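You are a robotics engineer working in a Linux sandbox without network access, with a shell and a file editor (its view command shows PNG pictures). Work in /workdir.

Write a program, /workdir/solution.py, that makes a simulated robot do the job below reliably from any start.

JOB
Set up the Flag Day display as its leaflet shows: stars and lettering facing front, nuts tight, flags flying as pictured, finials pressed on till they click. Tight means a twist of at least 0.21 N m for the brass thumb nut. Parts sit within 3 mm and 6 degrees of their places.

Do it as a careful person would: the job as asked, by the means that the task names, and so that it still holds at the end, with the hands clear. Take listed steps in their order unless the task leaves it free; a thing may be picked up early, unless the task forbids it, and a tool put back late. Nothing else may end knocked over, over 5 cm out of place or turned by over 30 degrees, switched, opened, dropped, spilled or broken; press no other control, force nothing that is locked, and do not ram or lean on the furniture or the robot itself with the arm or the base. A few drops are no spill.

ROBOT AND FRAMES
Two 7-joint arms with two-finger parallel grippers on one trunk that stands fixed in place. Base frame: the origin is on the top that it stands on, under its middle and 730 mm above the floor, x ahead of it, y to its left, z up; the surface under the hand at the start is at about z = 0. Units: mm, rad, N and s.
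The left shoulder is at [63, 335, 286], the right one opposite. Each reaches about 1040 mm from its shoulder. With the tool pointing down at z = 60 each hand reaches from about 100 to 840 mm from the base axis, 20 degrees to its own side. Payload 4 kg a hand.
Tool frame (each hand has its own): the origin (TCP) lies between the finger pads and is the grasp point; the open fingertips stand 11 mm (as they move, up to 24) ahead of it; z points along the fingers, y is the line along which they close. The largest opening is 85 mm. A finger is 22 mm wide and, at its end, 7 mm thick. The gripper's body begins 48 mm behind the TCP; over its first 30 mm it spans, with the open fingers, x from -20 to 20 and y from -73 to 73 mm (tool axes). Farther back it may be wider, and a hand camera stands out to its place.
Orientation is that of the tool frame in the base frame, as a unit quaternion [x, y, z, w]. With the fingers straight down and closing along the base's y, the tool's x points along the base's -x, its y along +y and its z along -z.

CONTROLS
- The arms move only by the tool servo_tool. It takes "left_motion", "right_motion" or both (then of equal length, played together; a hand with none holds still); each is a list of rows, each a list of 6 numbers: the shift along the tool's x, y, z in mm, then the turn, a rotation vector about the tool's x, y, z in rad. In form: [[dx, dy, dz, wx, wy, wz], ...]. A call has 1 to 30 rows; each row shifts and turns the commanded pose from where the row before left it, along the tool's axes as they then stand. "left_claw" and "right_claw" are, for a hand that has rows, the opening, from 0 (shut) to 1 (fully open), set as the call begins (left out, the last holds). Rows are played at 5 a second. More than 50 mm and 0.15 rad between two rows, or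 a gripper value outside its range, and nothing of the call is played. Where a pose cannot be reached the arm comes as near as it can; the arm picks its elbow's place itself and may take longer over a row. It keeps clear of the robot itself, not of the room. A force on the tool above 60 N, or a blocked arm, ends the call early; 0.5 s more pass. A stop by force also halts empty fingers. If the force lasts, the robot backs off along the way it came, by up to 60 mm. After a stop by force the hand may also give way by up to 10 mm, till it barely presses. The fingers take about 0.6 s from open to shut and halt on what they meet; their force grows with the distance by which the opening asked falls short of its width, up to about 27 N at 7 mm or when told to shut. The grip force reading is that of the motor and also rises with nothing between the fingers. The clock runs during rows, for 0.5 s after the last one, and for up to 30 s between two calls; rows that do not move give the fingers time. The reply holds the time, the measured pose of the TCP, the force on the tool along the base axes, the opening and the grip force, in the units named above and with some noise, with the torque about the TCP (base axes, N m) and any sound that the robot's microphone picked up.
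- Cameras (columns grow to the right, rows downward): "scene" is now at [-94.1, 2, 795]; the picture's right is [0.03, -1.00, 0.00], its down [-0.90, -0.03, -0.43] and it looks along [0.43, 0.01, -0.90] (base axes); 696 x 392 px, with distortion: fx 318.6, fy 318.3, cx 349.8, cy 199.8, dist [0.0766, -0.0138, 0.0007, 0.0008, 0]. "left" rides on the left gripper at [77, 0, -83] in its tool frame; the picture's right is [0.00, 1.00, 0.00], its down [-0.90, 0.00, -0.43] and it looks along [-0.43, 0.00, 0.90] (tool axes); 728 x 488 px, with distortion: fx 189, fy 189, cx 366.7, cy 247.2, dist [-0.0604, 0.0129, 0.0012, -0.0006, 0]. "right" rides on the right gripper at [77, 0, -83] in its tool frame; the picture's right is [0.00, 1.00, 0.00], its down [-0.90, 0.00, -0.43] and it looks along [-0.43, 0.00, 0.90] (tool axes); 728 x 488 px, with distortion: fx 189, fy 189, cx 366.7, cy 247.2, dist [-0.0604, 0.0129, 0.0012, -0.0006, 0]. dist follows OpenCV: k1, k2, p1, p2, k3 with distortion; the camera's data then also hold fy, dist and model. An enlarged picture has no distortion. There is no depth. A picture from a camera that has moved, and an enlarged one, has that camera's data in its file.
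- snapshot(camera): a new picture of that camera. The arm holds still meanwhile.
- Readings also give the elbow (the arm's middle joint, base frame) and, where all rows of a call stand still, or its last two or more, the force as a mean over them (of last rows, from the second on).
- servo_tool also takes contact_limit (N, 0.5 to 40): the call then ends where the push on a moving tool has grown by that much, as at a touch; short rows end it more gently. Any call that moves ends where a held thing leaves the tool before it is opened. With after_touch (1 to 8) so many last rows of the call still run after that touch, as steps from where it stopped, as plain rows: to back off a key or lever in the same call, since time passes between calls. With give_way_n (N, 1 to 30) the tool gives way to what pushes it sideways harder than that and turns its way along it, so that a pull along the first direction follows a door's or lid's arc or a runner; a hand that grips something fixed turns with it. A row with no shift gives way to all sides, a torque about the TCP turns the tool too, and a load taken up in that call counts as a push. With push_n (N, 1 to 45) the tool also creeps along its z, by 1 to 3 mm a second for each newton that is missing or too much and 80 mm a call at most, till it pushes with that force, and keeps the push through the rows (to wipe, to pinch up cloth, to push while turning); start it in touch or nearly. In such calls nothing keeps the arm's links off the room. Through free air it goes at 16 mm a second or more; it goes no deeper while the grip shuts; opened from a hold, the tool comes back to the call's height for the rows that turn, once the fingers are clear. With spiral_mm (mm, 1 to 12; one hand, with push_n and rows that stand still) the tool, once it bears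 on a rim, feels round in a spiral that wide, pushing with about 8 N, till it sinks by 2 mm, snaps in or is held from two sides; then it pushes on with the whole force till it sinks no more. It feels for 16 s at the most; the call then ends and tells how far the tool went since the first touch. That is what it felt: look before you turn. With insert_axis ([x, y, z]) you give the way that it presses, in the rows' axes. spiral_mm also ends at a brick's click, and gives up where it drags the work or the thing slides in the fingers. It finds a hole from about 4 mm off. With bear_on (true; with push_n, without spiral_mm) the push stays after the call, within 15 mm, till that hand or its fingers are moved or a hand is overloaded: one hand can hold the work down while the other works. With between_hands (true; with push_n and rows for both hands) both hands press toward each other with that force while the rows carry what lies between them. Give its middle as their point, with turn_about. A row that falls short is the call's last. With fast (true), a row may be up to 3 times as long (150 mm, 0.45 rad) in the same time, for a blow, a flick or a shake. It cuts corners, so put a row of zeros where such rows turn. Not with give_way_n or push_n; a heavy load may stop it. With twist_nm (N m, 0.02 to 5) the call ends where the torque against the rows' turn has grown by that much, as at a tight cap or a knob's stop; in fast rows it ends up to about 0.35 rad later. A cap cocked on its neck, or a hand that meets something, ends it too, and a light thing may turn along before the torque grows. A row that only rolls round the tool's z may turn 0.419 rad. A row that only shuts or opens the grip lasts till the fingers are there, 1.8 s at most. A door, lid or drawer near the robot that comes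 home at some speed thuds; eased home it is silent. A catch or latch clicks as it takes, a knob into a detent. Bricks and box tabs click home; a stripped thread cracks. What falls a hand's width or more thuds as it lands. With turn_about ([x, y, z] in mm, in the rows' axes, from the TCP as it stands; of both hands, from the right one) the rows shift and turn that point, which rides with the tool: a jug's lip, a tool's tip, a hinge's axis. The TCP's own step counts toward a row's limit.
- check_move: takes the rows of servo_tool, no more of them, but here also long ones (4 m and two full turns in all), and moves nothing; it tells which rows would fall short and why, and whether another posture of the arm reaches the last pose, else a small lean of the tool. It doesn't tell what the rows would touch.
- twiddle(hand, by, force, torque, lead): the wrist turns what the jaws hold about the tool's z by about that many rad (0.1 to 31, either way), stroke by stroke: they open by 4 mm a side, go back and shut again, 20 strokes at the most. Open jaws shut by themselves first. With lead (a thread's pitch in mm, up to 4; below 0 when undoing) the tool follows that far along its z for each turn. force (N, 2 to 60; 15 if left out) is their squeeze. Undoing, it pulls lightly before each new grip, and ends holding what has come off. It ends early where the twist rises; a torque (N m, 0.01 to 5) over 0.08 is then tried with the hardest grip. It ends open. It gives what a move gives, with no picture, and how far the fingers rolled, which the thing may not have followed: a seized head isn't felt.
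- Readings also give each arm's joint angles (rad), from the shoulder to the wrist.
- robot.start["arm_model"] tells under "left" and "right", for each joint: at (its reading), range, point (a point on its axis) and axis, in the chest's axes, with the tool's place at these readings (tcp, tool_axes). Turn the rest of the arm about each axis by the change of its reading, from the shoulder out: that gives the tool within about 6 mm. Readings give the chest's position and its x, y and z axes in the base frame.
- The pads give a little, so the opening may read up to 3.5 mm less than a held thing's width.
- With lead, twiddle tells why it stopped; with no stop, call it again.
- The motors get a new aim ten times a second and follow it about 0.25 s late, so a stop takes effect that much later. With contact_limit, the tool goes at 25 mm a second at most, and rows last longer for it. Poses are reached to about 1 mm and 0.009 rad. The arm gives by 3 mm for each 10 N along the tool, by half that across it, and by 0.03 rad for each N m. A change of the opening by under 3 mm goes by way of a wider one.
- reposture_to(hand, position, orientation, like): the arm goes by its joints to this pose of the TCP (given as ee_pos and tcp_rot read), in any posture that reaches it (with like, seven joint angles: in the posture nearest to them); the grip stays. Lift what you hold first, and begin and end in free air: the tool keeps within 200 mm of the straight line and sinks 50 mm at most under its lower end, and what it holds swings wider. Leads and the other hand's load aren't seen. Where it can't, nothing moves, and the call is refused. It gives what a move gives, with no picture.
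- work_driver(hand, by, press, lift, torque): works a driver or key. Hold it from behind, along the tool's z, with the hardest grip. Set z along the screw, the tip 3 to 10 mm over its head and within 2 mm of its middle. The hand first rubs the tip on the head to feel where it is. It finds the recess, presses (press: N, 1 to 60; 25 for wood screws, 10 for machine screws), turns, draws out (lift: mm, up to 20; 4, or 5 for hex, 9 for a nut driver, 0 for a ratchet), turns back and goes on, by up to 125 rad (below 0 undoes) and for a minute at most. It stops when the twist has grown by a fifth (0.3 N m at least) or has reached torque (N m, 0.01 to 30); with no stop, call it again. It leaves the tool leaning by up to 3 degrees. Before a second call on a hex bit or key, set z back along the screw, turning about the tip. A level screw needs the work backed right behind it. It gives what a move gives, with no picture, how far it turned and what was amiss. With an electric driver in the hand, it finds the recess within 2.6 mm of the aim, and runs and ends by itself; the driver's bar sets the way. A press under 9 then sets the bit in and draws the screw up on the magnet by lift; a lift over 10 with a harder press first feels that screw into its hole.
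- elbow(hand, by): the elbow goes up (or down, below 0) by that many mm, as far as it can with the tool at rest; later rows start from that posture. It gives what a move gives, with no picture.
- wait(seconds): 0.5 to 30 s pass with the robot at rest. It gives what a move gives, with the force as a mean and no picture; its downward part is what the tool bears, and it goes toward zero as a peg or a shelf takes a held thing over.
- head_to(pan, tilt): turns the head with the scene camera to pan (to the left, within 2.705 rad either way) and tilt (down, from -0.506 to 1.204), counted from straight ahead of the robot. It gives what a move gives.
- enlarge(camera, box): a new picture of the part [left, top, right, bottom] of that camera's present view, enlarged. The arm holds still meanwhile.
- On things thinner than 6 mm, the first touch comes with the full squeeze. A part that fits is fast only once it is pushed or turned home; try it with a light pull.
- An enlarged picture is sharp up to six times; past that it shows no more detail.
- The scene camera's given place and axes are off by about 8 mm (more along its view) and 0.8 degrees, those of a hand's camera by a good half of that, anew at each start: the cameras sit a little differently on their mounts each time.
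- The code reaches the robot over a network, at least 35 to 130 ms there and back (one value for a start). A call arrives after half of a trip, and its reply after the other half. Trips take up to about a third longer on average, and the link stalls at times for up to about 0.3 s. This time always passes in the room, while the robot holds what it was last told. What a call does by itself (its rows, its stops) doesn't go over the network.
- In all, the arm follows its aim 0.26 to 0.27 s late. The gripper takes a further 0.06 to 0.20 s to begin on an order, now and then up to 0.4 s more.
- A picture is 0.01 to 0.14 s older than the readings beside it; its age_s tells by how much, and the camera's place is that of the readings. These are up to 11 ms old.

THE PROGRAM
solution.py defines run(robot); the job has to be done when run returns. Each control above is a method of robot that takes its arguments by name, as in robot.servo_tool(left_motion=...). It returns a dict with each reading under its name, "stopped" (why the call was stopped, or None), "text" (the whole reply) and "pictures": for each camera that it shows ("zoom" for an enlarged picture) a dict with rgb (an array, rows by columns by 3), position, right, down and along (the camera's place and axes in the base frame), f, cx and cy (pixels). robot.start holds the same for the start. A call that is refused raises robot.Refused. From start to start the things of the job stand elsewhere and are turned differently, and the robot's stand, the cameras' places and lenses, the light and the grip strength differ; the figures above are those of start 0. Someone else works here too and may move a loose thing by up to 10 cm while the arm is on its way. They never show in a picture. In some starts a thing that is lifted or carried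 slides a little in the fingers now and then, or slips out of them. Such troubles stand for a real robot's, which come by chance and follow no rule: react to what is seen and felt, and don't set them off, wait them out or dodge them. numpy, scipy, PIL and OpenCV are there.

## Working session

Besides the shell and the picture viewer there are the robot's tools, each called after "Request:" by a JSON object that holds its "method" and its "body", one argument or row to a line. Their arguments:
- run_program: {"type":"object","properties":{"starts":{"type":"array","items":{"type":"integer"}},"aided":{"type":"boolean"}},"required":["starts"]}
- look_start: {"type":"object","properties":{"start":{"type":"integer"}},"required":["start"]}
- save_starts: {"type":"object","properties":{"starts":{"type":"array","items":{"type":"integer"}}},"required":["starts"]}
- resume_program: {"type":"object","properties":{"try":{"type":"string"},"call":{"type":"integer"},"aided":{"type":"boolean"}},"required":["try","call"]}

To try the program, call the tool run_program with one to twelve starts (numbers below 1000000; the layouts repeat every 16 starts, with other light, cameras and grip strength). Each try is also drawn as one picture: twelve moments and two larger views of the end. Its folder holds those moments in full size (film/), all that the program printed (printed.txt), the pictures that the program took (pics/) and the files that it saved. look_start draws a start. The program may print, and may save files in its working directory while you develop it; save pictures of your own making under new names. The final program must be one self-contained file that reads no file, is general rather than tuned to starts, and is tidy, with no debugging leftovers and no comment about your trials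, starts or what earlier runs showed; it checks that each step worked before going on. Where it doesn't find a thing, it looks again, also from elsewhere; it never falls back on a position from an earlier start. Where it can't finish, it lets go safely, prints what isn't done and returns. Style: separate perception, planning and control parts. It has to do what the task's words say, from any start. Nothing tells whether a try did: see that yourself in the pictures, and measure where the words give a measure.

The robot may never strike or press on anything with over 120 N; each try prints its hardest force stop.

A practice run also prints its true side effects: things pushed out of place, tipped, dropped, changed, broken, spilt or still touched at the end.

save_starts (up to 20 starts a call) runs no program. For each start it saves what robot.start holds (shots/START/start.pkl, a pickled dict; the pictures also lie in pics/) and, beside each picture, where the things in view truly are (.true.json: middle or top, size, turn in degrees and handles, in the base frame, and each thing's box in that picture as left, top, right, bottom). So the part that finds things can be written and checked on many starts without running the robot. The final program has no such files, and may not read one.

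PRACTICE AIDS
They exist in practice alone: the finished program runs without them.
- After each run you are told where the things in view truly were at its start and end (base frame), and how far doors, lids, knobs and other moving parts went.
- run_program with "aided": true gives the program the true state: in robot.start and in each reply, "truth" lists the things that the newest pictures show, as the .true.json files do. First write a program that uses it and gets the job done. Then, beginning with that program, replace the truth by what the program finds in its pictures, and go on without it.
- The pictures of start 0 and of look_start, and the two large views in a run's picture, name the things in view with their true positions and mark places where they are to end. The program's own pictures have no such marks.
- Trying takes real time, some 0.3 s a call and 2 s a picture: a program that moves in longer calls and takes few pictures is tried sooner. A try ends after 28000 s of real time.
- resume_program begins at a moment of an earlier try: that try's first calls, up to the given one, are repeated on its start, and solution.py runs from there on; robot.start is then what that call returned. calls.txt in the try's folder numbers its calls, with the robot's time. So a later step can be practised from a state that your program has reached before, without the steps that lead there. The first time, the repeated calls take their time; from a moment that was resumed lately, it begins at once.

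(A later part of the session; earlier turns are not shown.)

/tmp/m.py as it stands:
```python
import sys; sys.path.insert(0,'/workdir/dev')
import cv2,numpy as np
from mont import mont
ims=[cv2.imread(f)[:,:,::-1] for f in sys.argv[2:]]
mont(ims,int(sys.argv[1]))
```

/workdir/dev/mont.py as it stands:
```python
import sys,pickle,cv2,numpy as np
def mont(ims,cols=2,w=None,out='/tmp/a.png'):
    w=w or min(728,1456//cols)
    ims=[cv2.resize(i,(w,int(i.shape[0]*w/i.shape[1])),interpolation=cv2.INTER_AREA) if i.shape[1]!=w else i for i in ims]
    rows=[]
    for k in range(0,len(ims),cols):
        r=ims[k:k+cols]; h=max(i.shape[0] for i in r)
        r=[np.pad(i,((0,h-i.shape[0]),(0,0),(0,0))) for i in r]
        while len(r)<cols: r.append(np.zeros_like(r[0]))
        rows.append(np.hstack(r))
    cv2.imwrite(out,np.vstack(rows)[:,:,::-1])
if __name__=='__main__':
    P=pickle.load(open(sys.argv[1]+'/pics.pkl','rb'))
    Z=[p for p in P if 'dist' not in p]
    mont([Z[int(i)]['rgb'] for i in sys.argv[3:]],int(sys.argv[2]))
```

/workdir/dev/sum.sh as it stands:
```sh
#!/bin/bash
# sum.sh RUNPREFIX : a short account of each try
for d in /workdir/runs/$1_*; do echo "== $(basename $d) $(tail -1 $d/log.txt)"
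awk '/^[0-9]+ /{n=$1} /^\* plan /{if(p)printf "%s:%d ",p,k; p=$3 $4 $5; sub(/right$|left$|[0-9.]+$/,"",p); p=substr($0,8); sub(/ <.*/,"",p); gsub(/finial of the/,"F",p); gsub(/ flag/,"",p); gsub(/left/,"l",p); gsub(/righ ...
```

Request:
{"method": "run_program", "body": {
  "starts": [6,15,11,35],
  "aided": true
}}

```text
start 6: the program ran to its end; ended at 950 s after 432 calls; force stops 0; side effects: none; picture: runs/031_start6/film.png
truly, at the start (base frame, mm): cast iron foot middle [244.0, 21.0, 27.0], turned -87.0 degrees; red plinth middle [278.0, 251.0, 6.0], turned 9.0 degrees; starred arch middle [323.0, 366.0, 32.0], turned -176.0 degrees; red-staffed tin flag middle [146.0, -273.0, 84.0], turned -77.0 degrees; blue-staffed tin flag middle [255.0, -247.0, 91.0], turned -77.0 degrees; white-staffed tin flag middle [365.0, -222.0, 99.0], turned -77.0 degrees; blue-staffed tin flag middle [310.0, -234.0, 91.0], turned -77.0 degrees; red-staffed tin flag middle [201.0, -260.0, 84.0], turned -77.0 degrees; flag day plaque middle [410.0, 62.0, 26.0], turned -95.0 degrees; gilt finial middle [115.0, 218.0, 17.0], turned -176.0 degrees; gilt finial middle [71.0, 38.0, 17.0], turned 95.0 degrees; gilt finial middle [145.0, 53.0, 17.0], turned -178.0 degrees; gilt finial middle [143.0, 7.0, 17.0], turned 89.0 degrees; gilt finial middle [150.0, -74.0, 17.0], turned -179.0 degrees; brass thumb nut middle [377.0, 156.0, 7.0], turned 169.0 degrees; brass thumb nut middle [351.0, 40.0, 7.0], turned -176.0 degrees
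truly, at the end (base frame, mm): cast iron foot middle [244.0, 21.0, 27.0], turned -87.0 degrees; red plinth middle [256.0, 21.0, 24.0], turned 93.0 degrees; starred arch middle [256.0, 22.0, 62.0], turned -87.0 degrees; red-staffed tin flag middle [146.0, -273.0, 84.0], turned -77.0 degrees; blue-staffed tin flag middle [255.0, -247.0, 91.0], turned -77.0 degrees; white-staffed tin flag middle [365.0, -222.0, 99.0], turned -77.0 degrees; blue-staffed tin flag middle [310.0, -234.0, 91.0], turned -77.0 degrees; red-staffed tin flag middle [201.0, -260.0, 84.0], turned -77.0 degrees; flag day plaque middle [410.0, 61.0, 26.0], turned -96.0 degrees; gilt finial middle [115.0, 218.0, 17.0], turned -176.0 degrees; gilt finial middle [71.0, 38.0, 17.0], turned 95.0 degrees; gilt finial middle [145.0, 53.0, 17.0], turned -178.0 degrees; gilt finial middle [143.0, 7.0, 17.0], turned 89.0 degrees; gilt finial middle [150.0, -74.0, 17.0], turned -179.0 degrees; brass thumb nut middle [261.0, -76.0, 51.0], turned 13.0 degrees; brass thumb nut middle [251.0, 119.0, 51.0], turned 127.0 degrees
Stopped, because no way to take a part for the plaque and seat it. Not done: plaque, white flag, right blue flag, left blue flag, right red flag, left red flag, finial of the left red flag, finial of the right red flag, finial of the left blue flag, finial of the right blue flag, finial of the white flag.

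start 15: the program ran to its end; ended at 617 s after 269 calls; force stops 0; side effects: none; picture: runs/031_start15/film.png
truly, at the start (base frame, mm): cast iron foot middle [298.0, -33.0, 27.0], turned -88.0 degrees; red plinth middle [272.0, 214.0, 6.0], turned 15.0 degrees; starred arch middle [237.0, 375.0, 32.0], turned -158.0 degrees; red-staffed tin flag middle [235.0, -332.0, 84.0], turned -69.0 degrees; blue-staffed tin flag middle [340.0, -293.0, 91.0], turned -69.0 degrees; white-staffed tin flag middle [445.0, -253.0, 99.0], turned -69.0 degrees; blue-staffed tin flag middle [392.0, -273.0, 91.0], turned -69.0 degrees; red-staffed tin flag middle [288.0, -312.0, 84.0], turned -69.0 degrees; flag day plaque middle [418.0, 18.0, 26.0], turned -96.0 degrees; gilt finial middle [235.0, 123.0, 17.0], turned -173.0 degrees; gilt finial middle [150.0, 107.0, 17.0], turned -165.0 degrees; gilt finial middle [147.0, -41.0, 17.0], turned -178.0 degrees; gilt finial middle [210.0, -15.0, 17.0], turned -112.0 degrees; gilt finial middle [138.0, 16.0, 17.0], turned 105.0 degrees; brass thumb nut middle [429.0, 138.0, 7.0], turned -168.0 degrees; brass thumb nut middle [428.0, -86.0, 7.0], turned -177.0 degrees
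truly, at the end (base frame, mm): cast iron foot middle [298.0, -33.0, 27.0], turned -88.0 degrees; red plinth middle [311.0, -31.0, 24.0], turned 92.0 degrees; starred arch middle [310.0, -33.0, 62.0], turned -88.0 degrees; red-staffed tin flag middle [235.0, -332.0, 84.0], turned -69.0 degrees; blue-staffed tin flag middle [340.0, -293.0, 91.0], turned -69.0 degrees; white-staffed tin flag middle [445.0, -253.0, 99.0], turned -69.0 degrees; blue-staffed tin flag middle [392.0, -273.0, 91.0], turned -69.0 degrees; red-staffed tin flag middle [288.0, -312.0, 84.0], turned -69.0 degrees; flag day plaque middle [419.0, 18.0, 26.0], turned -96.0 degrees; gilt finial middle [235.0, 123.0, 17.0], turned -173.0 degrees; gilt finial middle [150.0, 107.0, 17.0], turned -165.0 degrees; gilt finial middle [147.0, -41.0, 17.0], turned -178.0 degrees; gilt finial middle [210.0, -15.0, 17.0], turned -112.0 degrees; gilt finial middle [138.0, 16.0, 17.0], turned 105.0 degrees; brass thumb nut middle [307.0, 66.0, 51.0], turned 130.0 degrees; brass thumb nut middle [313.0, -130.0, 51.0], turned 164.0 degrees
Stopped, because no way to take a part for the plaque and seat it. Not done: plaque, white flag, right blue flag, left blue flag, right red flag, left red flag, finial of the left red flag, finial of the right red flag, finial of the left blue flag, finial of the right blue flag, finial of the white flag.

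start 11: the program ran to its end; ended at 1473 s after 678 calls; force stops 0; side effects: fan tip5 is still touched; picture: runs/031_start11/film.png
truly, at the start (base frame, mm): cast iron foot middle [317.0, -55.0, 27.0], turned 91.0 degrees; red plinth middle [303.0, 174.0, 6.0], turned -27.0 degrees; starred arch middle [605.0, 203.0, 32.0], turned -154.0 degrees; red-staffed tin flag middle [227.0, -404.0, 84.0], turned -66.0 degrees; blue-staffed tin flag middle [330.0, -359.0, 91.0], turned -66.0 degrees; white-staffed tin flag middle [432.0, -313.0, 99.0], turned -66.0 degrees; blue-staffed tin flag middle [381.0, -336.0, 91.0], turned -66.0 degrees; red-staffed tin flag middle [279.0, -381.0, 84.0], turned -66.0 degrees; flag day plaque middle [469.0, -25.0, 26.0], turned -90.0 degrees; gilt finial middle [188.0, -62.0, 17.0], turned -94.0 degrees; gilt finial middle [202.0, 59.0, 17.0], turned 175.0 degrees; gilt finial middle [224.0, 4.0, 17.0], turned -173.0 degrees; gilt finial middle [230.0, -79.0, 17.0], turned -166.0 degrees; gilt finial middle [248.0, -206.0, 17.0], turned -84.0 degrees; brass thumb nut middle [416.0, 33.0, 7.0], turned 178.0 degrees; brass thumb nut middle [474.0, -137.0, 7.0], turned -162.0 degrees
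truly, at the end (base frame, mm): cast iron foot middle [317.0, -55.0, 27.0], turned 91.0 degrees; red plinth middle [305.0, -56.0, 24.0], turned 91.0 degrees; starred arch middle [305.0, -55.0, 62.0], turned 91.0 degrees; red-staffed tin flag middle [323.0, -157.0, 81.0], turned -89.0 degrees; blue-staffed tin flag middle [298.0, 24.0, 122.0], turned 99.0 degrees; white-staffed tin flag middle [287.0, -16.0, 153.0], turned 93.0 degrees; blue-staffed tin flag middle [303.0, -134.0, 122.0], turned -93.0 degrees; red-staffed tin flag middle [317.0, 48.0, 81.0], turned 89.0 degrees; flag day plaque middle [357.0, -54.0, 27.0], turned 91.0 degrees; gilt finial middle [188.0, -62.0, 17.0], turned -94.0 degrees; gilt finial middle [202.0, 59.0, 17.0], turned 175.0 degrees; gilt finial middle [219.0, -2.0, 17.0], turned -158.0 degrees; gilt finial middle [230.0, -79.0, 17.0], turned -166.0 degrees; gilt finial middle [244.0, -55.0, 352.0], turned 9.0 degrees; brass thumb nut middle [307.0, -154.0, 51.0], turned 121.0 degrees; brass thumb nut middle [303.0, 42.0, 51.0], turned -178.0 degrees
Stopped, because the finial of the right red flag cannot be seated as it is held. Not done: finial of the left red flag, finial of the right red flag, finial of the left blue flag, finial of the right blue flag, finial of the white flag.

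start 35: the program ran to its end; ended at 667 s after 308 calls; force stops 0; side effects: fan flag5 is still touched; picture: runs/031_start35/film.png
truly, at the start (base frame, mm): cast iron foot middle [225.0, 39.0, 27.0], turned -93.0 degrees; red plinth middle [255.0, 252.0, 6.0], turned 1.0 degrees; starred arch middle [288.0, 327.0, 32.0], turned -1.0 degrees; red-staffed tin flag middle [141.0, -184.0, 84.0], turned -106.0 degrees; blue-staffed tin flag middle [249.0, -215.0, 91.0], turned -106.0 degrees; white-staffed tin flag middle [357.0, -245.0, 99.0], turned -106.0 degrees; blue-staffed tin flag middle [303.0, -230.0, 91.0], turned -106.0 degrees; red-staffed tin flag middle [195.0, -199.0, 84.0], turned -106.0 degrees; flag day plaque middle [330.0, 82.0, 26.0], turned -90.0 degrees; gilt finial middle [107.0, 164.0, 17.0], turned 87.0 degrees; gilt finial middle [91.0, 47.0, 17.0], turned 167.0 degrees; gilt finial middle [104.0, 120.0, 17.0], turned 145.0 degrees; gilt finial middle [129.0, 50.0, 17.0], turned 173.0 degrees; gilt finial middle [132.0, 7.0, 17.0], turned -167.0 degrees; brass thumb nut middle [377.0, 181.0, 7.0], turned 148.0 degrees; brass thumb nut middle [389.0, 82.0, 7.0], turned -172.0 degrees
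truly, at the end (base frame, mm): cast iron foot middle [225.0, 39.0, 27.0], turned -93.0 degrees; red plinth middle [236.0, 37.0, 24.0], turned 87.0 degrees; starred arch middle [236.0, 38.0, 62.0], turned -93.0 degrees; red-staffed tin flag middle [141.0, -184.0, 84.0], turned -106.0 degrees; blue-staffed tin flag middle [239.0, 117.0, 122.0], turned 89.0 degrees; white-staffed tin flag middle [250.0, -2.0, 153.0], turned -91.0 degrees; blue-staffed tin flag middle [234.0, -42.0, 122.0], turned -89.0 degrees; red-staffed tin flag middle [197.0, -201.0, 131.0], turned -104.0 degrees; flag day plaque middle [185.0, 42.0, 27.0], turned -93.0 degrees; gilt finial middle [107.0, 164.0, 17.0], turned 87.0 degrees; gilt finial middle [91.0, 47.0, 17.0], turned 167.0 degrees; gilt finial middle [104.0, 120.0, 17.0], turned 145.0 degrees; gilt finial middle [129.0, 50.0, 17.0], turned 173.0 degrees; gilt finial middle [132.0, 7.0, 17.0], turned -167.0 degrees; brass thumb nut middle [243.0, 136.0, 51.0], turned 123.0 degrees; brass thumb nut middle [231.0, -60.0, 51.0], turned 152.0 degrees
Stopped, because the right red flag is not seen in the fingers. Not done: right red flag, left red flag, finial of the left red flag, finial of the right red flag, finial of the left blue flag, finial of the right blue flag, finial of the white flag.
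```

```bash
cd /workdir; dev/sum.sh 031 | cut -c1-200
```

```text
== 031_start11 END real 1868 s

   !40 * SETBACK the part for the plinth is not where it was
plinth_r_0.35:0 plinth_r_0.36:1 arch_r_0.14:1 l_nut_r_0.17:2 r_nut_r_0.07:1 plaque_r_1.05:1 white_r_0.13:1 r_blue_r_0.34:1 l_blue_r_0.12:1 l_red_r_0.37:1 
   !314 REFUSED reposture_to {'hand': 'left', 'position': [324.1041985149109, 114.07652429052183, 510.85398969157256], 'like': [0.15041818290884384, 0.13338083481162122, 0.0, 1.2
r_red_l_1.35:1 
   !357 * setback while seating: the finial of the right red flag does not go in

   !377 * setback while seating: the finial of the right red flag does not go in

   !378 * setback while seating: the finial of the right red flag cannot be seated as it is held

   !378 * setback while seating: the finial of the right red flag cannot be seated as it is held

   !378 * SETBACK the finial of the right red flag cannot be seated
F_r_red_l_0.20:14 
   !417 * setback while seating: the finial of the right red flag does not go in

   !437 * setback while seating: the finial of the right red flag does not go in

   !457 * setback while seating: the finial of the right red flag does not go in

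   !477 * setback while seating: the finial of the right red flag does not go in

   !478 * SETBACK the finial of the right red flag cannot be seated
F_r_red_l_0.41:28 
   !514 * setback while seating: the finial of the right red flag does not go in

   !515 * setback while seating: the finial of the right red flag cannot be seated as it is held

   !515 * setback while seating: the finial of the right red flag cannot be seated as it is held

   !515 * setback while seating: the finial of the right red flag cannot be seated as it is held

   !515 * SETBACK the finial of the right red flag cannot be seated
F_r_red_l_0.64:7 
   !559 * setback while seating: the finial of the right red flag cannot be brought over its seat

   !587 * setback while seating: the finial of the right red flag cannot be brought over its seat

   !615 * setback while seating: the finial of the right red flag cannot be brought over its seat

   !643 * setback while seating: the finial of the right red flag cannot be brought over its seat

   !643 * SETBACK the finial of the right red flag cannot be seated
F_r_red_l_0.27:0 
   !677 * setback while seating: the finial of the right red flag cannot be seated as it is held

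   !677 * setback while seating: the finial of the right red flag cannot be seated as it is held

   !677 * setback while seating: the finial of the right red flag cannot be seated as it is held

   !677 * setback while seating: the finial of the right red flag cannot be seated as it is held

   !677 * SETBACK the finial of the right red flag cannot be seated

   !677 * STOPPED the finial of the right red flag cannot be seated as it is held
F_r_red_l_0.24:0
== 031_start15 END real 783 s
plinth_r_0.36:1 arch_l_0.88:1 l_nut_l_0.07:1 
   !149 * searched in hand <-0.07 0.04 -0.90 | -0.30 2.91 0.05> fit[sup 0.50/0.03 n 45 v [ 0.53  0.01 -0.93] mr [ 1.6 49.3 -0.3] sd [0.51 0.08 0.75]] @o018

   !155 * searched in hand <-0.91 -0.17 -0.01 | -0.12 0.88 -0.47> fit[sup 0.48/0.11 n 39 v [-0.72 -0.05 -0.01] mr [-0.8 13.4 -8.2] sd [0.13 0.09 0.1 ]] @o021

   !161 * searched in hand <-0.09 -0.01 -0.24 | -0.14 0.98 0.27> fit[sup 0.52/0.12 n 43 v [ 0.11  0.01 -0.25] mr [ 0.8 16.1  4.5] sd [0.29 0.08 0.34]] @o023

   !174 * searched in hand <0.15 0.07 -0.19 | 0.14 -0.05 0.67> fit[sup 0.51/0.12 n 46 v [ 0.15 -0.   -0.19] mr [ 1.3 -1.2  9.7] sd [0.29 0.07 0.34]] @o026
r_nut_l_0.10:16 
   !225 225 servo  5r[-20.0 0.0 -34.64] l t530 p[414.0 -31.8 100.8] F[-0.4 1.0 0.1] w0.0 g21  row 5 (left hand): the held thing left the tool; the commanded pose is now the measu

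   !225 * SETBACK the left arm was stopped: stopped in row 5 (left hand): the held thing left the tool; the commanded pose is now the measured one

   !267 * SETBACK no way to take a part for the plaque and seat it

   !267 * SETBACK no way to take a part for the plaque and seat it

   !267 * SETBACK no way to take a part for the plaque and seat it

   !267 * SETBACK no way to take a part for the plaque and seat it

   !267 * SETBACK no way to take a part for the plaque and seat it

   !267 * STOPPED no way to take a part for the plaque and seat it
plaque_l_1.03:0
== 031_start35 END real 862 s

   !50 * setback while seating: the display is not in sight
plinth_r_0.66:1 arch_r_0.10:1 l_nut_r_0.08:1 r_nut_r_0.12:1 plaque_r_1.11:1 white_r_0.04:1 r_blue_r_0.38:1 l_blue_r_0.23:1 
   !294 * searched in hand <-0.56 0.61 0.01 | 0.32 0.09 -0.06> fit[sup 0.75/0.40 n 9 v [ 0.4   0.05 -0.  ] mr [-3.5  0.8 -0. ] sd [1.85 0.56 0.5 ]] @o040

   !294 * setback while seating: the right red flag is not seen in the fingers

   !297 * searched in hand <-0.24 0.24 0.02 | 0.18 -0.03 0.03> fit[sup 0.75/0.40 n 9 v [ 0.4   0.04 -0.  ] mr [-3.5  0.8 -0. ] sd [1.85 0.56 0.5 ]] @o042

   !297 * setback while seating: the right red flag is not seen in the fingers

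   !300 * searched in hand <-0.26 0.22 0.02 | 0.18 -0.02 0.03> fit[sup 0.75/0.40 n 9 v [ 0.4   0.04 -0.  ] mr [-3.6  0.6 -0. ] sd [1.86 0.57 0.5 ]] @o044

   !300 * setback while seating: the right red flag is not seen in the fingers

   !303 * searched in hand <-0.20 0.24 0.02 | 0.18 -0.04 0.03> fit[sup 0.75/0.40 n 9 v [ 0.4   0.05 -0.  ] mr [-3.5  1.  -0. ] sd [1.85 0.56 0.5 ]] @o046

   !303 * setback while seating: the right red flag is not seen in the fingers

   !303 * SETBACK the right red flag cannot be seated

   !308 * searched in hand <-1.83 -0.63 -0.06 | -0.21 0.61 -0.05> fit[sup 0.00/0.00 n 0 v [ 0.25 -0.04  0.  ] mr [ -1.3 -11.3   0. ] sd [2.  0.7 0.5]] @o048

   !308 * STOPPED the right red flag is not seen in the fingers
r_red_l_0.98:0
== 031_start6 END real 1191 s
plinth_r_0.34:1 arch_l_0.78:1 l_nut_l_0.28:2 
   !150 * searched in hand <3.19 0.14 -5.09 | 0.06 2.06 0.08> fit[sup 0.48/0.00 n 52 v [-4.12  0.13  3.21] mr [ 2.4 35.8  0.9] sd [0.61 0.21 0.89]] @o016

   !158 * searched in hand <-1.54 -0.20 1.70 | -0.03 2.21 0.47> fit[sup 0.51/0.00 n 60 v [-0.9  -0.2   1.86] mr [ 0.8 37.8  7. ] sd [0.49 0.1  0.63]] @o019

   !166 * searched in hand <0.21 -0.01 -0.38 | -0.04 0.53 0.03> fit[sup 0.45/0.00 n 51 v [ 0.36  0.04 -0.35] mr [1.7 8.2 1. ] sd [0.52 0.08 0.64]] @o022

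   !172 * searched in hand <-2.47 -0.20 -0.72 | -0.14 -0.63 -0.99> fit[sup 0.45/0.00 n 50 v [ 5.4  -0.23 -0.01] mr [ -1.4 -12.4 -15.4] sd [0.15 0.11 0.1 ]] @o025
r_nut_l_0.13:1 
   !248 * setback while seating: the plaque cannot be brought over its seat

   !276 * setback while seating: the plaque cannot be brought over its seat

   !304 * setback while seating: the plaque cannot be brought over its seat

   !332 * setback while seating: the plaque cannot be brought over its seat

   !332 * SETBACK the plaque cannot be seated
plaque_l_1.03:1 
   !360 * setback while seating: the plaque cannot be seated as it is held

   !360 * setback while seating: the plaque cannot be seated as it is held

   !360 * setback while seating: the plaque cannot be seated as it is held

   !360 * setback while seating: the plaque cannot be seated as it is held

   !360 * SETBACK the plaque cannot be seated
plaque_l_1.01:1 
   !380 * setback while seating: the plaque cannot be seated as it is held

   !380 * setback while seating: the plaque cannot be seated as it is held

   !380 * setback while seating: the plaque cannot be seated as it is held

   !380 * setback while seating: the plaque cannot be seated as it is held

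   !380 * SETBACK the plaque cannot be seated
plaque_l_1.05:1 
   !400 * setback while seating: the plaque cannot be seated as it is held

   !400 * setback while seating: the plaque cannot be seated as it is held

   !400 * setback while seating: the plaque cannot be seated as it is held

   !400 * setback while seating: the plaque cannot be seated as it is held

   !400 * SETBACK the plaque cannot be seated
plaque_l_0.54:1 
   !423 * setback while seating: the plaque cannot be seated as it is held

   !423 * setback while seating: the plaque cannot be seated as it is held

   !423 * setback while seating: the plaque cannot be seated as it is held

   !423 * setback while seating: the plaque cannot be seated as it is held

   !423 * SETBACK the plaque cannot be seated

   !430 * SETBACK no way to take a part for the plaque and seat it

   !430 * STOPPED no way to take a part for the plaque and seat it
plaque_r_0.87:1
```

```bash
cd /workdir; cat > dev/sum.sh <<'E'
#!/bin/bash
# sum.sh RUNPREFIX : a short account of each try
for d in /workdir/runs/$1_*; do echo "== $(basename $d) $(tail -1 $d/log.txt)"
awk '/^[0-9]+ /{n=$1} /^\* plan /{if(p)printf "%s:%d ",p,k; p=substr($0,8); sub(/ <.*/,"",p); gsub(/finial of the/,"F",p); gsub(/ flag/,"",p); gsub(/left/,"l",p); gsub(/right/,"r",p); gsub(/ /,"_",p); k=0} /^\* enter/{k++} /SETBACK|setback|STOPPED|MISPLACED|REFUSED|Error|heard=(thud|[^s])|searched in hand/{m=substr($0,1,110); sub(/searched in hand.*/,"searched",m); sub(/setback while seating/,"sb",m); sub(/REFUSED.*/,"REFUSED",m); if(m!=last && ++c<14) printf "\n !%s[%s] %s ", n, p, m; last=m} /^\* twist /{printf "t%s ", $NF} END{printf "%s:%d\n",p,k}' $d/log.txt; done
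E
grep -nE '^\* (calibrated|plan|base|in hand|firm|pick)' runs/031_start6/log.txt | sed -n '1,60p' | grep -A12 -E 'calibr|plaque left' | cut -c1-170 | head -50; ls runs/031_start6 | grep -c jpg
```

```text
15:* calibrated <243.79 20.68 0.00 | 0.00 0.00 -87.06> fit[sup 0.93/0.79 n 987 v [-0.02  0.03  0.  ] mr [0.  0.  0.2] sd [0.04 0.03 0.  ]]
81:* plan plinth right 0.34 <4.97 -0.00 22.88 | 180.00 15.00 -0.00>
85:* pick plinth <278.58 251.47 0.00 | 0.00 0.00 9.09> fit[sup 0.98/0.93 n 210 v [-0.5  -0.53  0.  ] mr [ 0.   0.  -0.8] sd [0.05 0.05 0.  ]] @o001
93:* in hand fit[sup 0.99/0.98 n 245 v [-0.5  -0.08 -0.01] mr [ 8.3 -0.2 -0.3] sd [0.03 0.08 0.23]] @o002
94:* firm fit[sup 0.99/0.98 n 245 v [-0.51 -0.08 -0.  ] mr [ 8.3 -0.2 -0.3] sd [0.03 0.08 0.09]]
96:* base fit[sup 0.87/0.00 n 55 v [-0.    0.53  0.  ] mr [0.  0.  0.5] sd [1.   0.34 0.  ]] @o003
116:* plan arch left 0.78 <-4.16 0.00 41.56 | 180.00 12.00 180.00>
129:* calibrated <244.09 20.88 0.00 | 0.00 0.00 -87.12> fit[sup 0.81/0.50 n 791 v [ 0. -0.  0.] mr [0. 0. 0.] sd [0.04 0.04 0.  ]]
134:* pick arch <323.59 366.15 -0.00 | 0.00 0.00 -176.38> fit[sup 0.91/0.80 n 164 v [-0.85 -0.08  0.  ] mr [ 0.   0.  -0.3] sd [0.06 0.05 0.  ]] @o005
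142:* in hand fit[sup 0.98/0.95 n 146 v [-0.12 -0.1   0.75] mr [ 3.1 -1.7  0.7] sd [0.08 0.09 0.19]] @o006
143:* firm fit[sup 0.98/0.95 n 146 v [ 0.09 -0.09  0.11] mr [3.7 4.7 0.9] sd [0.06 0.09 0.09]]
145:* base fit[sup 0.70/0.42 n 93 v [ 0.3  -0.34  0.  ] mr [0.  0.  0.7] sd [0.07 0.11 0.  ]] @o007
159:* plan left nut left 0.28 <-0.00 0.00 26.75 | 180.00 0.00 180.00>
165:* pick left nut <351.97 39.82 -0.00 | 0.00 0.00 140.03> fit[sup 0.85/0.58 n 98 v [-1.53  0.27  0.  ] mr [  0.    0.  -31.5] sd [0.04 0.04 0.  ]] @o009
173:* in hand fit[sup 0.62/0.49 n 100 v [0.17 0.03 0.3 ] mr [-3.7 24.9  6.4] sd [0.33 0.04 0.48]] @o010
174:* firm fit[sup 0.62/0.50 n 100 v [0.33 0.04 0.  ] mr [-5.2 11.4  1.5] sd [0.09 0.04 0.1 ]]
176:* base fit[sup 0.78/0.36 n 145 v [-0.06 -0.07  0.  ] mr [ 0.   0.  -4.2] sd [0.11 0.07 0.  ]] @o011
183:* in hand fit[sup 0.61/0.50 n 100 v [-0.04  0.    0.01] mr [-0.3 19.6  0.8] sd [0.1  0.05 0.1 ]] @o012
184:* firm fit[sup 0.59/0.43 n 96 v [-0.07  0.01 -0.  ] mr [-1.3 11.6 -2.2] sd [0.09 0.05 0.1 ]]
239:* plan right nut left 0.13 <-0.00 0.00 26.75 | 180.00 0.00 180.00>
--
344:* plan plaque left 1.03 <50.17 -0.00 55.08 | 180.00 30.00 -0.00>
349:* pick plaque <409.87 62.62 5.00 | 0.00 0.00 -94.93> fit[sup 0.88/0.87 n 132 v [0.5  1.84 0.  ] mr [ 0.   0.  -4.7] sd [0.03 0.12 0.  ]] @o027
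357:* in hand fit[sup 0.76/0.20 n 130 v [0.5  0.1  0.63] mr [-9.5 34.5 -3.8] sd [1.13 0.05 1.12]] @o028
358:* firm fit[sup 0.77/0.71 n 135 v [0.11 0.08 0.  ] mr [-8.9 -0.5 -5.5] sd [0.21 0.05 0.1 ]]
360:* base fit[sup 0.27/0.02 n 40 v [-0.25  0.43  0.  ] mr [ 0.  0. -0.] sd [0.18 0.19 0.  ]] @o029
367:* in hand fit[sup 0.72/0.62 n 126 v [-0.05 -0.03  0.09] mr [4.7 1.1 1.3] sd [1.12 0.06 1.15]] @o030
368:* firm fit[sup 0.70/0.59 n 124 v [ 0.02 -0.01  0.  ] mr [4.3 0.5 1.2] sd [0.21 0.06 0.1 ]]
370:* base fit[sup 0.40/0.04 n 60 v [-0.13 -0.85  0.  ] mr [0.  0.  0.9] sd [0.14 0.15 0.  ]] @o031
377:* in hand fit[sup 0.67/0.52 n 118 v [-0.07 -0.02  0.04] mr [2.1 0.3 0.9] sd [1.14 0.06 1.17]] @o032
378:* firm fit[sup 0.68/0.52 n 119 v [-0.06 -0.02 -0.  ] mr [ 2.2 -0.1  1. ] sd [0.21 0.06 0.1 ]]
380:* base fit[sup 0.17/0.02 n 26 v [-0.21 -0.87  0.  ] mr [0.  0.  2.8] sd [0.21 0.23 0.  ]] @o033
387:* in hand fit[sup 0.70/0.63 n 123 v [-0.28  0.01  0.4 ] mr [-1.9  4.3 -0.5] sd [1.14 0.06 1.17]] @o034
388:* firm fit[sup 0.72/0.64 n 126 v [ 0.08 -0.02  0.  ] mr [0.3 1.1 0.2] sd [0.21 0.05 0.1 ]]
78
```

```bash
cd /workdir/runs/031_start6; python3 /tmp/m.py 2 o028.jpg o029.jpg o015.jpg o017.jpg; sed -n '/plan right nut/,/stroke/p' log.txt | grep -E '^\*' | cut -c1-150
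```

```text
* plan right nut left 0.13 <-0.00 0.00 26.75 | 180.00 0.00 180.00>
* pick right nut <377.58 155.72 -0.00 | 0.00 0.00 151.52> fit[sup 0.86/0.71 n 100 v [-1.17  0.35  0.  ] mr [ 0.  0. 38.] sd [0.04 0.04 0.  ]] @o014
* in hand fit[sup 0.44/0.00 n 69 v [ 1.53 -0.04 -1.72] mr [  1.4  30.6 -13.6] sd [0.38 0.06 0.58]] @o015
* firm fit[sup 0.39/0.00 n 62 v [ 0.54 -0.09 -0.01] mr [  1.9   1.8 -18.3] sd [0.1  0.06 0.1 ]]
* searched in hand <3.19 0.14 -5.09 | 0.06 2.06 0.08> fit[sup 0.48/0.00 n 52 v [-4.12  0.13  3.21] mr [ 2.4 35.8  0.9] sd [0.61 0.21 0.89]] @o016
* base fit[sup 0.29/0.00 n 36 v [-1.08 -0.08  0.  ] mr [0.  0.  3.8] sd [0.49 0.3  0.  ]] @o017
* in hand fit[sup 0.50/0.00 n 78 v [-1.09 -0.19  2.16] mr [ 0.9 39.8 -1.7] sd [0.43 0.1  0.56]] @o018
* searched in hand <-1.54 -0.20 1.70 | -0.03 2.21 0.47> fit[sup 0.51/0.00 n 60 v [-0.9  -0.2   1.86] mr [ 0.8 37.8  7. ] sd [0.49 0.1  0.63]] @o019
* base fit[sup 0.29/0.00 n 37 v [ 0.2 -1.5  0. ] mr [0.  0.  7.2] sd [0.43 0.29 0.  ]] @o020
* in hand fit[sup 0.43/0.00 n 67 v [ 0.32  0.02 -0.37] mr [2.5 7.7 3.4] sd [0.41 0.07 0.51]] @o021
* firm fit[sup 0.45/0.00 n 69 v [ 0.04  0.03 -0.01] mr [2.  3.3 0.5] sd [0.14 0.08 0.1 ]]
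* searched in hand <0.21 -0.01 -0.38 | -0.04 0.53 0.03> fit[sup 0.45/0.00 n 51 v [ 0.36  0.04 -0.35] mr [1.7 8.2 1. ] sd [0.52 0.08 0.64]] @o022
* base fit[sup 0.89/0.00 n 163 v [ 0.31 -1.69  0.  ] mr [0.  0.  2.8] sd [0.13 0.13 0.  ]] @o023
* touch off <-0.41 4.54 6.09 | 0.14 -0.07 -0.05>
* in hand fit[sup 0.37/0.00 n 59 v [-2.92 -0.17 -0.04] mr [ -4.4  33.8 -38.2] sd [0.11 0.09 0.1 ]] @o024
* firm fit[sup 0.42/0.00 n 66 v [-2.93 -0.1  -0.04] mr [ -3.    3.  -29.4] sd [0.11 0.09 0.1 ]]
* searched in hand <-2.47 -0.20 -0.72 | -0.14 -0.63 -0.99> fit[sup 0.45/0.00 n 50 v [ 5.4  -0.23 -0.01] mr [ -1.4 -12.4 -15.4] sd [0.15 0.11 0.1 ]] @o
* enter [0.0, 0.0] <-0.59 0.38 7.44 | 0.28 0.11 -0.09>
* roll -3.20 2.10
* stroke 7.41 [0.47, 0.97, -1.11, 1.78, 0.99, 1.08, 0.65] [372.2, 181.6, 533.4]
```

View /tmp/a.png

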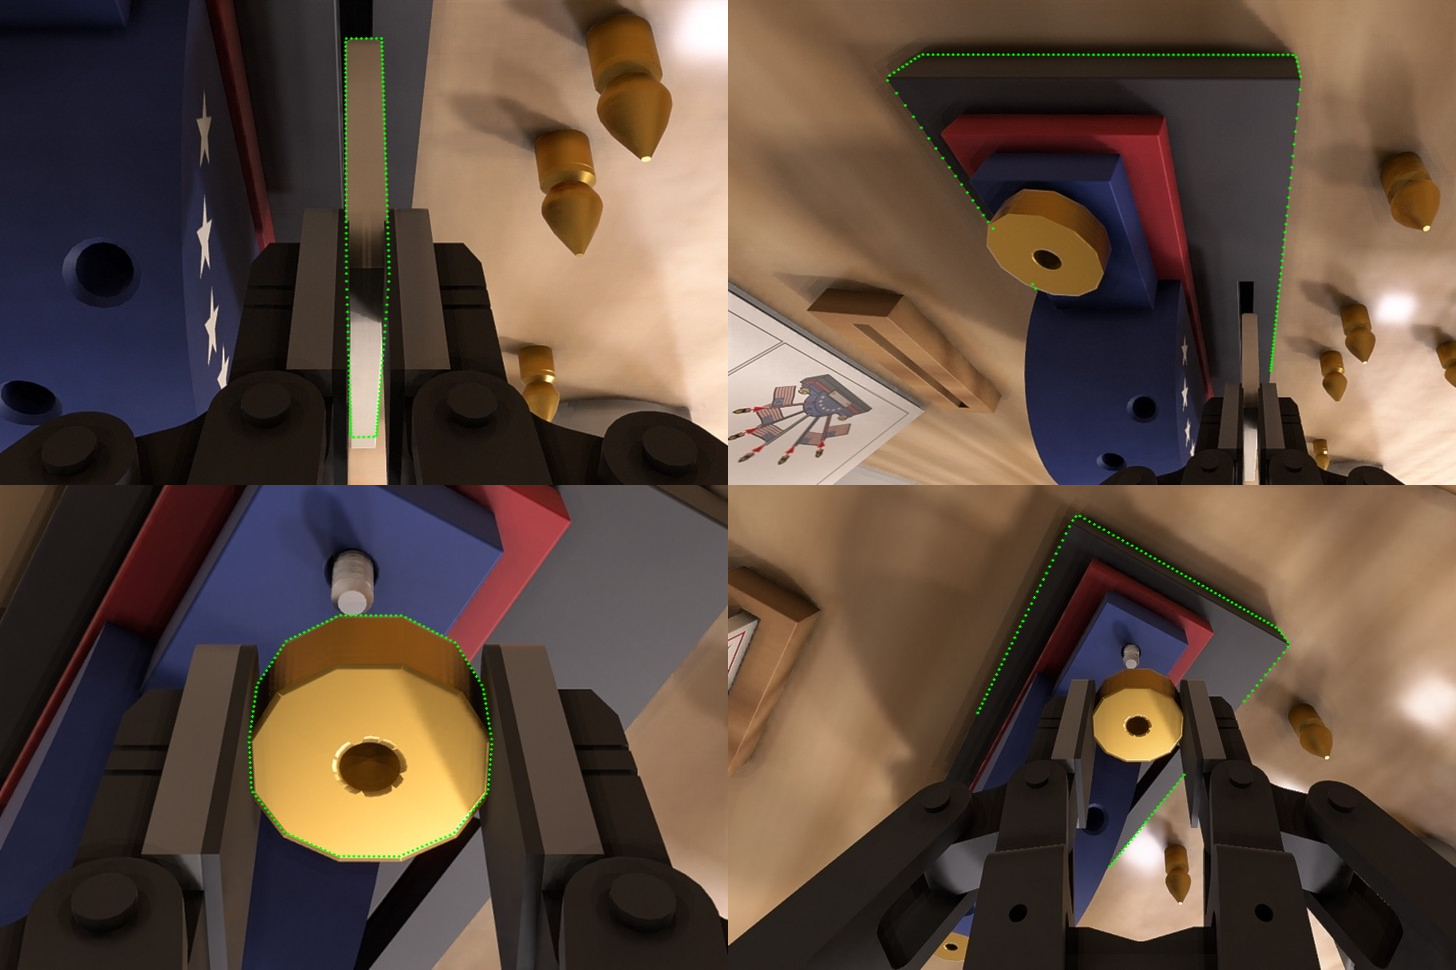

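```bash
cd /workdir/runs; sed -n '/plan plaque/,$p' 031_start15/log.txt | grep -vE '^[0-9]+ (enlar|repos)' | cut -c1-190 | head -24; echo; sed -n '/plan finial/,$p' 031_start11/log.txt | grep -E '^\*' | cut -c1-150 | head -44
```

```text
* plan plaque left 1.03 <50.17 -0.00 55.08 | 180.00 30.00 -0.00>
219 servo {claw: 0.21} 2r0 l t518 p[313.6 -126.9 124.4] F[1.8 0.6 -0.1] w18.3 g0 
221 servo  5r[50.01 -0.04 86.6] l t523 p[412.3 -31.4 113.1] F[-0.8 -0.5 -0.3] w18.3 g0 
* pick plaque <417.39 17.78 5.00 | 0.00 0.00 -95.50> fit[sup 0.73/0.00 n 110 v [0.76 0.49 0.  ] mr [0.  0.  7.6] sd [0.05 0.34 0.  ]] @o029
223 servo {lim: 6.0} 13r[27.01 -1.09 47.91] l t527 p[413.6 -32.6 59.4] F[0.9 0.1 0.5] w18.3 g0 
224 servo {claw: 0.0} 3r0 l t528 p[413.6 -32.6 59.3] F[-0.8 0.6 -0.1] w6.1 g28 
225 servo  5r[-20.0 0.0 -34.64] l t530 p[414.0 -31.8 100.8] F[-0.4 1.0 0.1] w0.0 g21  row 5 (left hand): the held thing left the tool; the commanded pose is now the measured one
* SETBACK the left arm was stopped: stopped in row 5 (left hand): the held thing left the tool; the commanded pose is now the measured one
226 servo {claw: 0.13} 2r0 l t532 p[414.0 -31.8 100.6] F[-1.0 0.7 -0.5] w11.0 g0 
227 servo {lim: 10.0} 9r[-20.0 0.0 -34.64] l t534 p[414.8 -31.1 140.3] F[-0.3 0.6 0.0] w11.0 g0 
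# checkpoint 227
228 servo {claw: 1.0} 2r0 l t536 p[414.7 -31.1 140.7] F[-0.1 -0.4 0.0] w85.2 g0 
* seen finial <146.90 -41.07 0.00 | 0.00 0.00 0.00> fit[sup 1.00/1.00 n 30 v [-0.98  0.05  0.  ] mr [0. 0. 0.] sd [0.51 0.24 0.  ]]
* seen finial <210.93 -15.04 -0.00 | 0.00 0.00 0.00> fit[sup 0.97/0.75 n 28 v [ 0.22 -0.09  0.  ] mr [0. 0. 0.] sd [0.52 0.27 0.  ]]
* seen finial <138.10 16.28 0.00 | 0.00 0.00 0.00> fit[sup 1.00/1.00 n 30 v [-0.49  0.26  0.  ] mr [0. 0. 0.] sd [0.57 0.29 0.  ]]
* seen plaque <418.67 18.42 5.00 | 0.00 0.00 84.29> fit[sup 1.00/1.00 n 46 v [-0.29 -0.05  0.  ] mr [0.  0.  5.1] sd [0.15 0.5  0.  ]]
231 servo  2r[18.43 4.61 -0.0] l t540 p[392.3 -1.7 248.1] F[0.5 -0.3 0.4] w85.2 g0 
* seen finial <147.27 -41.56 0.00 | 0.00 0.00 0.00> fit[sup 1.00/1.00 n 30 v [-1.1   0.13  0.  ] mr [0. 0. 0.] sd [0.52 0.25 0.  ]]
* seen finial <211.31 -15.51 0.00 | 0.00 0.00 0.00> fit[sup 0.90/0.40 n 26 v [ 1.5  -0.34  0.  ] mr [0. 0. 0.] sd [0.59 0.3  0.  ]]
* seen finial <138.79 15.68 0.00 | 0.00 0.00 0.00> fit[sup 1.00/1.00 n 24 v [-0.27 -1.13  0.  ] mr [0. 0. 0.] sd [0.62 0.37 0.  ]]
* seen plaque <418.56 18.34 5.00 | 0.00 0.00 84.28> fit[sup 1.00/1.00 n 45 v [-0.66 -0.04  0.  ] mr [0.  0.  4.9] sd [0.17 0.71 0.  ]]
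* seen finial <146.90 -40.79 0.00 | 0.00 0.00 0.00> fit[sup 0.97/0.92 n 30 v [-0.23 -0.2   0.  ] mr [0. 0. 0.] sd [0.48 0.35 0.  ]]
* seen finial <210.37 -14.68 0.00 | 0.00 0.00 0.00> fit[sup 0.93/0.90 n 28 v [-1.65 -0.76  0.  ] mr [0. 0. 0.] sd [0.46 0.34 0.  ]]
* seen finial <137.91 16.61 0.00 | 0.00 0.00 0.00> fit[sup 1.00/1.00 n 30 v [-0.23  0.06  0.  ] mr [0. 0. 0.] sd [0.53 0.33 0.  ]]

* plan finial of the right red flag left 0.20 <-9.30 0.00 28.85 | 180.00 15.00 180.00>
* pick finial of the right red flag <223.63 4.39 0.00 | 0.00 0.00 45.00> fit[sup 0.96/0.91 n 89 v [-0.57 -0.92  0.  ] mr [0. 0. 0.] sd [0.05 0.05 0.  
* in hand fit[sup 0.82/0.00 n 111 v [ 0.63 -0.19 -0.51] mr [-1.1 39.  -0.2] sd [0.77 0.05 0.54]] @o045
* firm fit[sup 0.83/0.00 n 112 v [-0.16 -0.16 -0.  ] mr [-3.4 13.8 -0.2] sd [0.16 0.04 0.1 ]]
* base fit[sup 0.83/0.57 n 85 v [0.35 0.11 0.  ] mr [-27.9  23.1   0. ] sd [0.08 0.39 0.  ]] @o046
* enter [0.0, 0.0] <-0.34 -0.16 9.73 | 0.06 -0.19 0.08>
* enter [0.57, 0.28] <0.65 0.28 9.78 | 0.06 -0.19 0.08>
* in hand fit[sup 0.81/0.00 n 112 v [ 0.17 -0.03 -0.06] mr [-1.9 12.3 -0.1] sd [0.48 0.04 0.32]] @o047
* firm fit[sup 0.83/0.00 n 115 v [ 0.07 -0.02 -0.  ] mr [-2.2  7.8 -0.1] sd [0.16 0.04 0.1 ]]
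* base fit[sup 0.84/0.50 n 102 v [-0.23  0.06  0.  ] mr [ 2.4 -2.3  0. ] sd [0.08 0.39 0.  ]] @o048
* enter [0.0, 0.0] <-0.17 -0.56 9.71 | 0.03 0.11 -0.32>
* enter [0.28, 0.68] <0.31 0.51 9.80 | 0.03 0.11 -0.32>
* in hand fit[sup 0.81/0.00 n 112 v [ 0.24  0.04 -0.11] mr [ 4.3  6.6 -0. ] sd [0.48 0.04 0.32]] @o049
* firm fit[sup 0.79/0.00 n 110 v [ 0.08  0.04 -0.01] mr [ 3.6  3.  -0.1] sd [0.17 0.04 0.1 ]]
* base fit[sup 0.87/0.50 n 106 v [0.03 0.03 0.  ] mr [4.3 2.8 0. ] sd [0.08 0.39 0.  ]] @o050
* enter [0.0, 0.0] <-0.21 -0.30 9.85 | 0.06 0.19 0.07>
* enter [0.3, 0.55] <-0.29 0.21 9.91 | 0.04 0.13 0.22>
* enter [1.06, 0.41] <1.38 0.93 9.71 | 0.06 0.19 0.07>
* setback while seating: the finial of the right red flag does not go in
* in hand fit[sup 0.70/0.00 n 97 v [ 0.14  0.02 -0.11] mr [ 0.6 -7.9  0. ] sd [0.8  0.05 0.53]] @o051
* firm fit[sup 0.71/0.00 n 98 v [ 0.01  0.03 -0.01] mr [ 1.1 -6.3  0. ] sd [0.18 0.05 0.1 ]]
* base fit[sup 0.82/0.57 n 90 v [0.33 0.06 0.  ] mr [-9.4 -2.7  0. ] sd [0.07 0.39 0.  ]] @o052
* enter [0.0, 0.0] <0.22 0.92 9.63 | 0.25 0.12 -0.04>
* enter [-0.11, -0.66] <0.03 0.35 9.63 | 0.25 0.12 -0.04>
* in hand fit[sup 0.83/0.00 n 114 v [ 0.14 -0.06 -0.12] mr [-2.4 12.  -0. ] sd [0.48 0.05 0.32]] @o053
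* firm fit[sup 0.85/0.00 n 118 v [-0.03 -0.05 -0.01] mr [-2.9  6.2 -0.1] sd [0.17 0.04 0.1 ]]
* base fit[sup 0.85/0.50 n 104 v [-0.29  0.06  0.  ] mr [3.7 2.2 0. ] sd [0.07 0.39 0.  ]] @o054
* enter [0.0, 0.0] <1.10 -0.09 9.66 | -0.02 0.02 -0.13>
* enter [-0.75, 0.05] <0.00 -0.54 9.74 | -0.02 0.02 -0.13>
* in hand fit[sup 0.78/0.00 n 107 v [ 0.18  0.04 -0.09] mr [ 2.2  2.5 -0. ] sd [0.49 0.05 0.32]] @o055
* firm fit[sup 0.78/0.00 n 109 v [ 0.08  0.04 -0.01] mr [ 2.3  2.9 -0. ] sd [0.17 0.04 0.1 ]]
* base fit[sup 0.88/0.62 n 107 v [-0.06  0.05  0.  ] mr [-1.2  0.2  0. ] sd [0.07 0.39 0.  ]] @o056
* enter [0.0, 0.0] <-0.66 -0.02 9.60 | 0.10 0.12 -0.13>
* enter [0.73, 0.01] <0.33 -0.00 9.67 | 0.10 0.12 -0.13>
* enter [0.35, 0.81] <1.01 0.93 9.77 | 0.10 0.12 -0.13>
* setback while seating: the finial of the right red flag does not go in
* setback while seating: the finial of the right red flag cannot be seated as it is held
* setback while seating: the finial of the right red flag cannot be seated as it is held
* SETBACK the finial of the right red flag cannot be seated
* in hand fit[sup 0.91/0.88 n 125 v [ 1.76 -0.08 -1.12] mr [ 1.3 28.5 -0.2] sd [0.79 0.05 0.52]] @o057
* firm fit[sup 0.94/0.93 n 130 v [ 0.11 -0.01 -0.03] mr [ 0.1 -3.7 -0. ] sd [0.17 0.04 0.1 ]]
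* seen finial <247.60 -205.81 0.00 | 0.00 0.00 0.00> fit[sup 0.96/0.92 n 26 v [ 0.4  -1.08  0.  ] mr [0. 0. 0.] sd [0.2  0.32 0.  ]]
* seen finial <230.14 -78.87 0.00 | 0.00 0.00 0.00> fit[sup 0.94/0.60 n 29 v [0.12 0.14 0.  ] mr [0. 0. 0.] sd [0.25 0.29 0.  ]]
* seen finial <187.88 -61.60 0.00 | 0.00 0.00 0.00> fit[sup 0.86/0.80 n 30 v [-0.4   0.17  0.  ] mr [0. 0. 0.] sd [0.28 0.26 0.  ]]
```

```bash
cd /workdir/runs; python3 /tmp/m.py 2 031_start11/o046.jpg 031_start11/o048.jpg 031_start35/o039.jpg 031_start35/o038.jpg;  sed -n '/plan right red/,/plan finial/p' 031_start11/log.txt | grep -E '^\*|truth' | cut -c1-190;  sed -n '/plan right red/,$p' 031_start35/log.txt | grep -E '^\*|truth' | cut -c1-190 | head -5
```

```text
* plan right red flag left 1.35 <-4.56 -7.90 162.95 | 180.00 -22.00 60.00>
* calibrated <316.69 -55.22 0.00 | 0.00 0.00 91.02> fit[sup 0.96/0.92 n 837 v [-0.   -0.01  0.  ] mr [ 0.  0. -0.] sd [0.05 0.05 0.  ]]
* pick right red flag <261.68 -343.88 10.06 | 0.00 2.00 -65.50> fit[sup 0.88/0.75 n 28 v [ 1.36 -0.52  0.  ] mr [-8.1  5.3  0. ] sd [0.84 1.12 0.  ]] @o040
* in hand fit[sup 0.74/0.44 n 26 v [-0.31 -0.19  0.01] mr [-2.4  1.7  0. ] sd [1.82 0.29 0.5 ]] @o041
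* firm fit[sup 0.74/0.44 n 26 v [-0.36 -0.19  0.  ] mr [-2.4  1.3  0. ] sd [1.57 0.29 0.1 ]]
* base fit[sup 0.99/0.96 n 163 v [0.42 0.18 0.  ] mr [0.  0.  1.8] sd [0.06 0.06 0.  ]] @o042
* enter [0.0, 0.0] <0.03 -0.13 22.10 | -0.24 0.23 0.02>
* home <-0.65 -0.41 -0.16 | -0.14 0.19 0.06>
* flag fit[sup 0.93/0.67 n 57 v [-0.55 -0.32  0.  ] mr [-22.7 -21.6   0. ] sd [0.25 0.33 0.  ]] <-0.23 -0.66 0.01 | -1.26 -1.28 -1.99> 0.86 @o043
  truth {'name': 'red-staffed tin flag', 'centre': [323.0, -157.0, 81.0], 'size': [82.0, 8.0, 150.0], 'yaw': -90.0, 'tilt': 46, 'foot_top_z': [-1.0, 162.0]}
  truth {'name': 'red-staffed tin flag', 'centre': [318.0, 48.0, 81.0], 'size': [82.0, 8.0, 150.0], 'yaw': 88.0, 'tilt': 46, 'foot_top_z': [-1.0, 162.0]}
* plan finial of the right red flag left 0.20 <-9.30 0.00 28.85 | 180.00 15.00 180.00>
* plan right red flag left 0.98 <-11.36 -6.56 162.95 | 180.00 -22.00 30.00>
* calibrated <225.17 38.76 0.00 | 0.00 0.00 -93.46> fit[sup 0.75/0.61 n 677 v [ 0.01 -0.03  0.  ] mr [0. 0. 0.] sd [0.06 0.07 0.  ]]
* pick right red flag <205.47 -159.51 10.06 | 0.00 2.00 -106.00> fit[sup 1.00/1.00 n 28 v [1.22 0.53 0.  ] mr [-0.7  9.6  0. ] sd [1.56 0.46 0.  ]] @o038
* in hand fit[sup 0.31/0.19 n 11 v [ 0.33 -0.29 -0.01] mr [ 1.  -0.3  0.1] sd [1.82 0.31 0.5 ]] @o039
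* firm fit[sup 0.31/0.19 n 11 v [ 0.29 -0.33 -0.  ] mr [ 1.3 -0.5  0.1] sd [1.59 0.3  0.1 ]]
```

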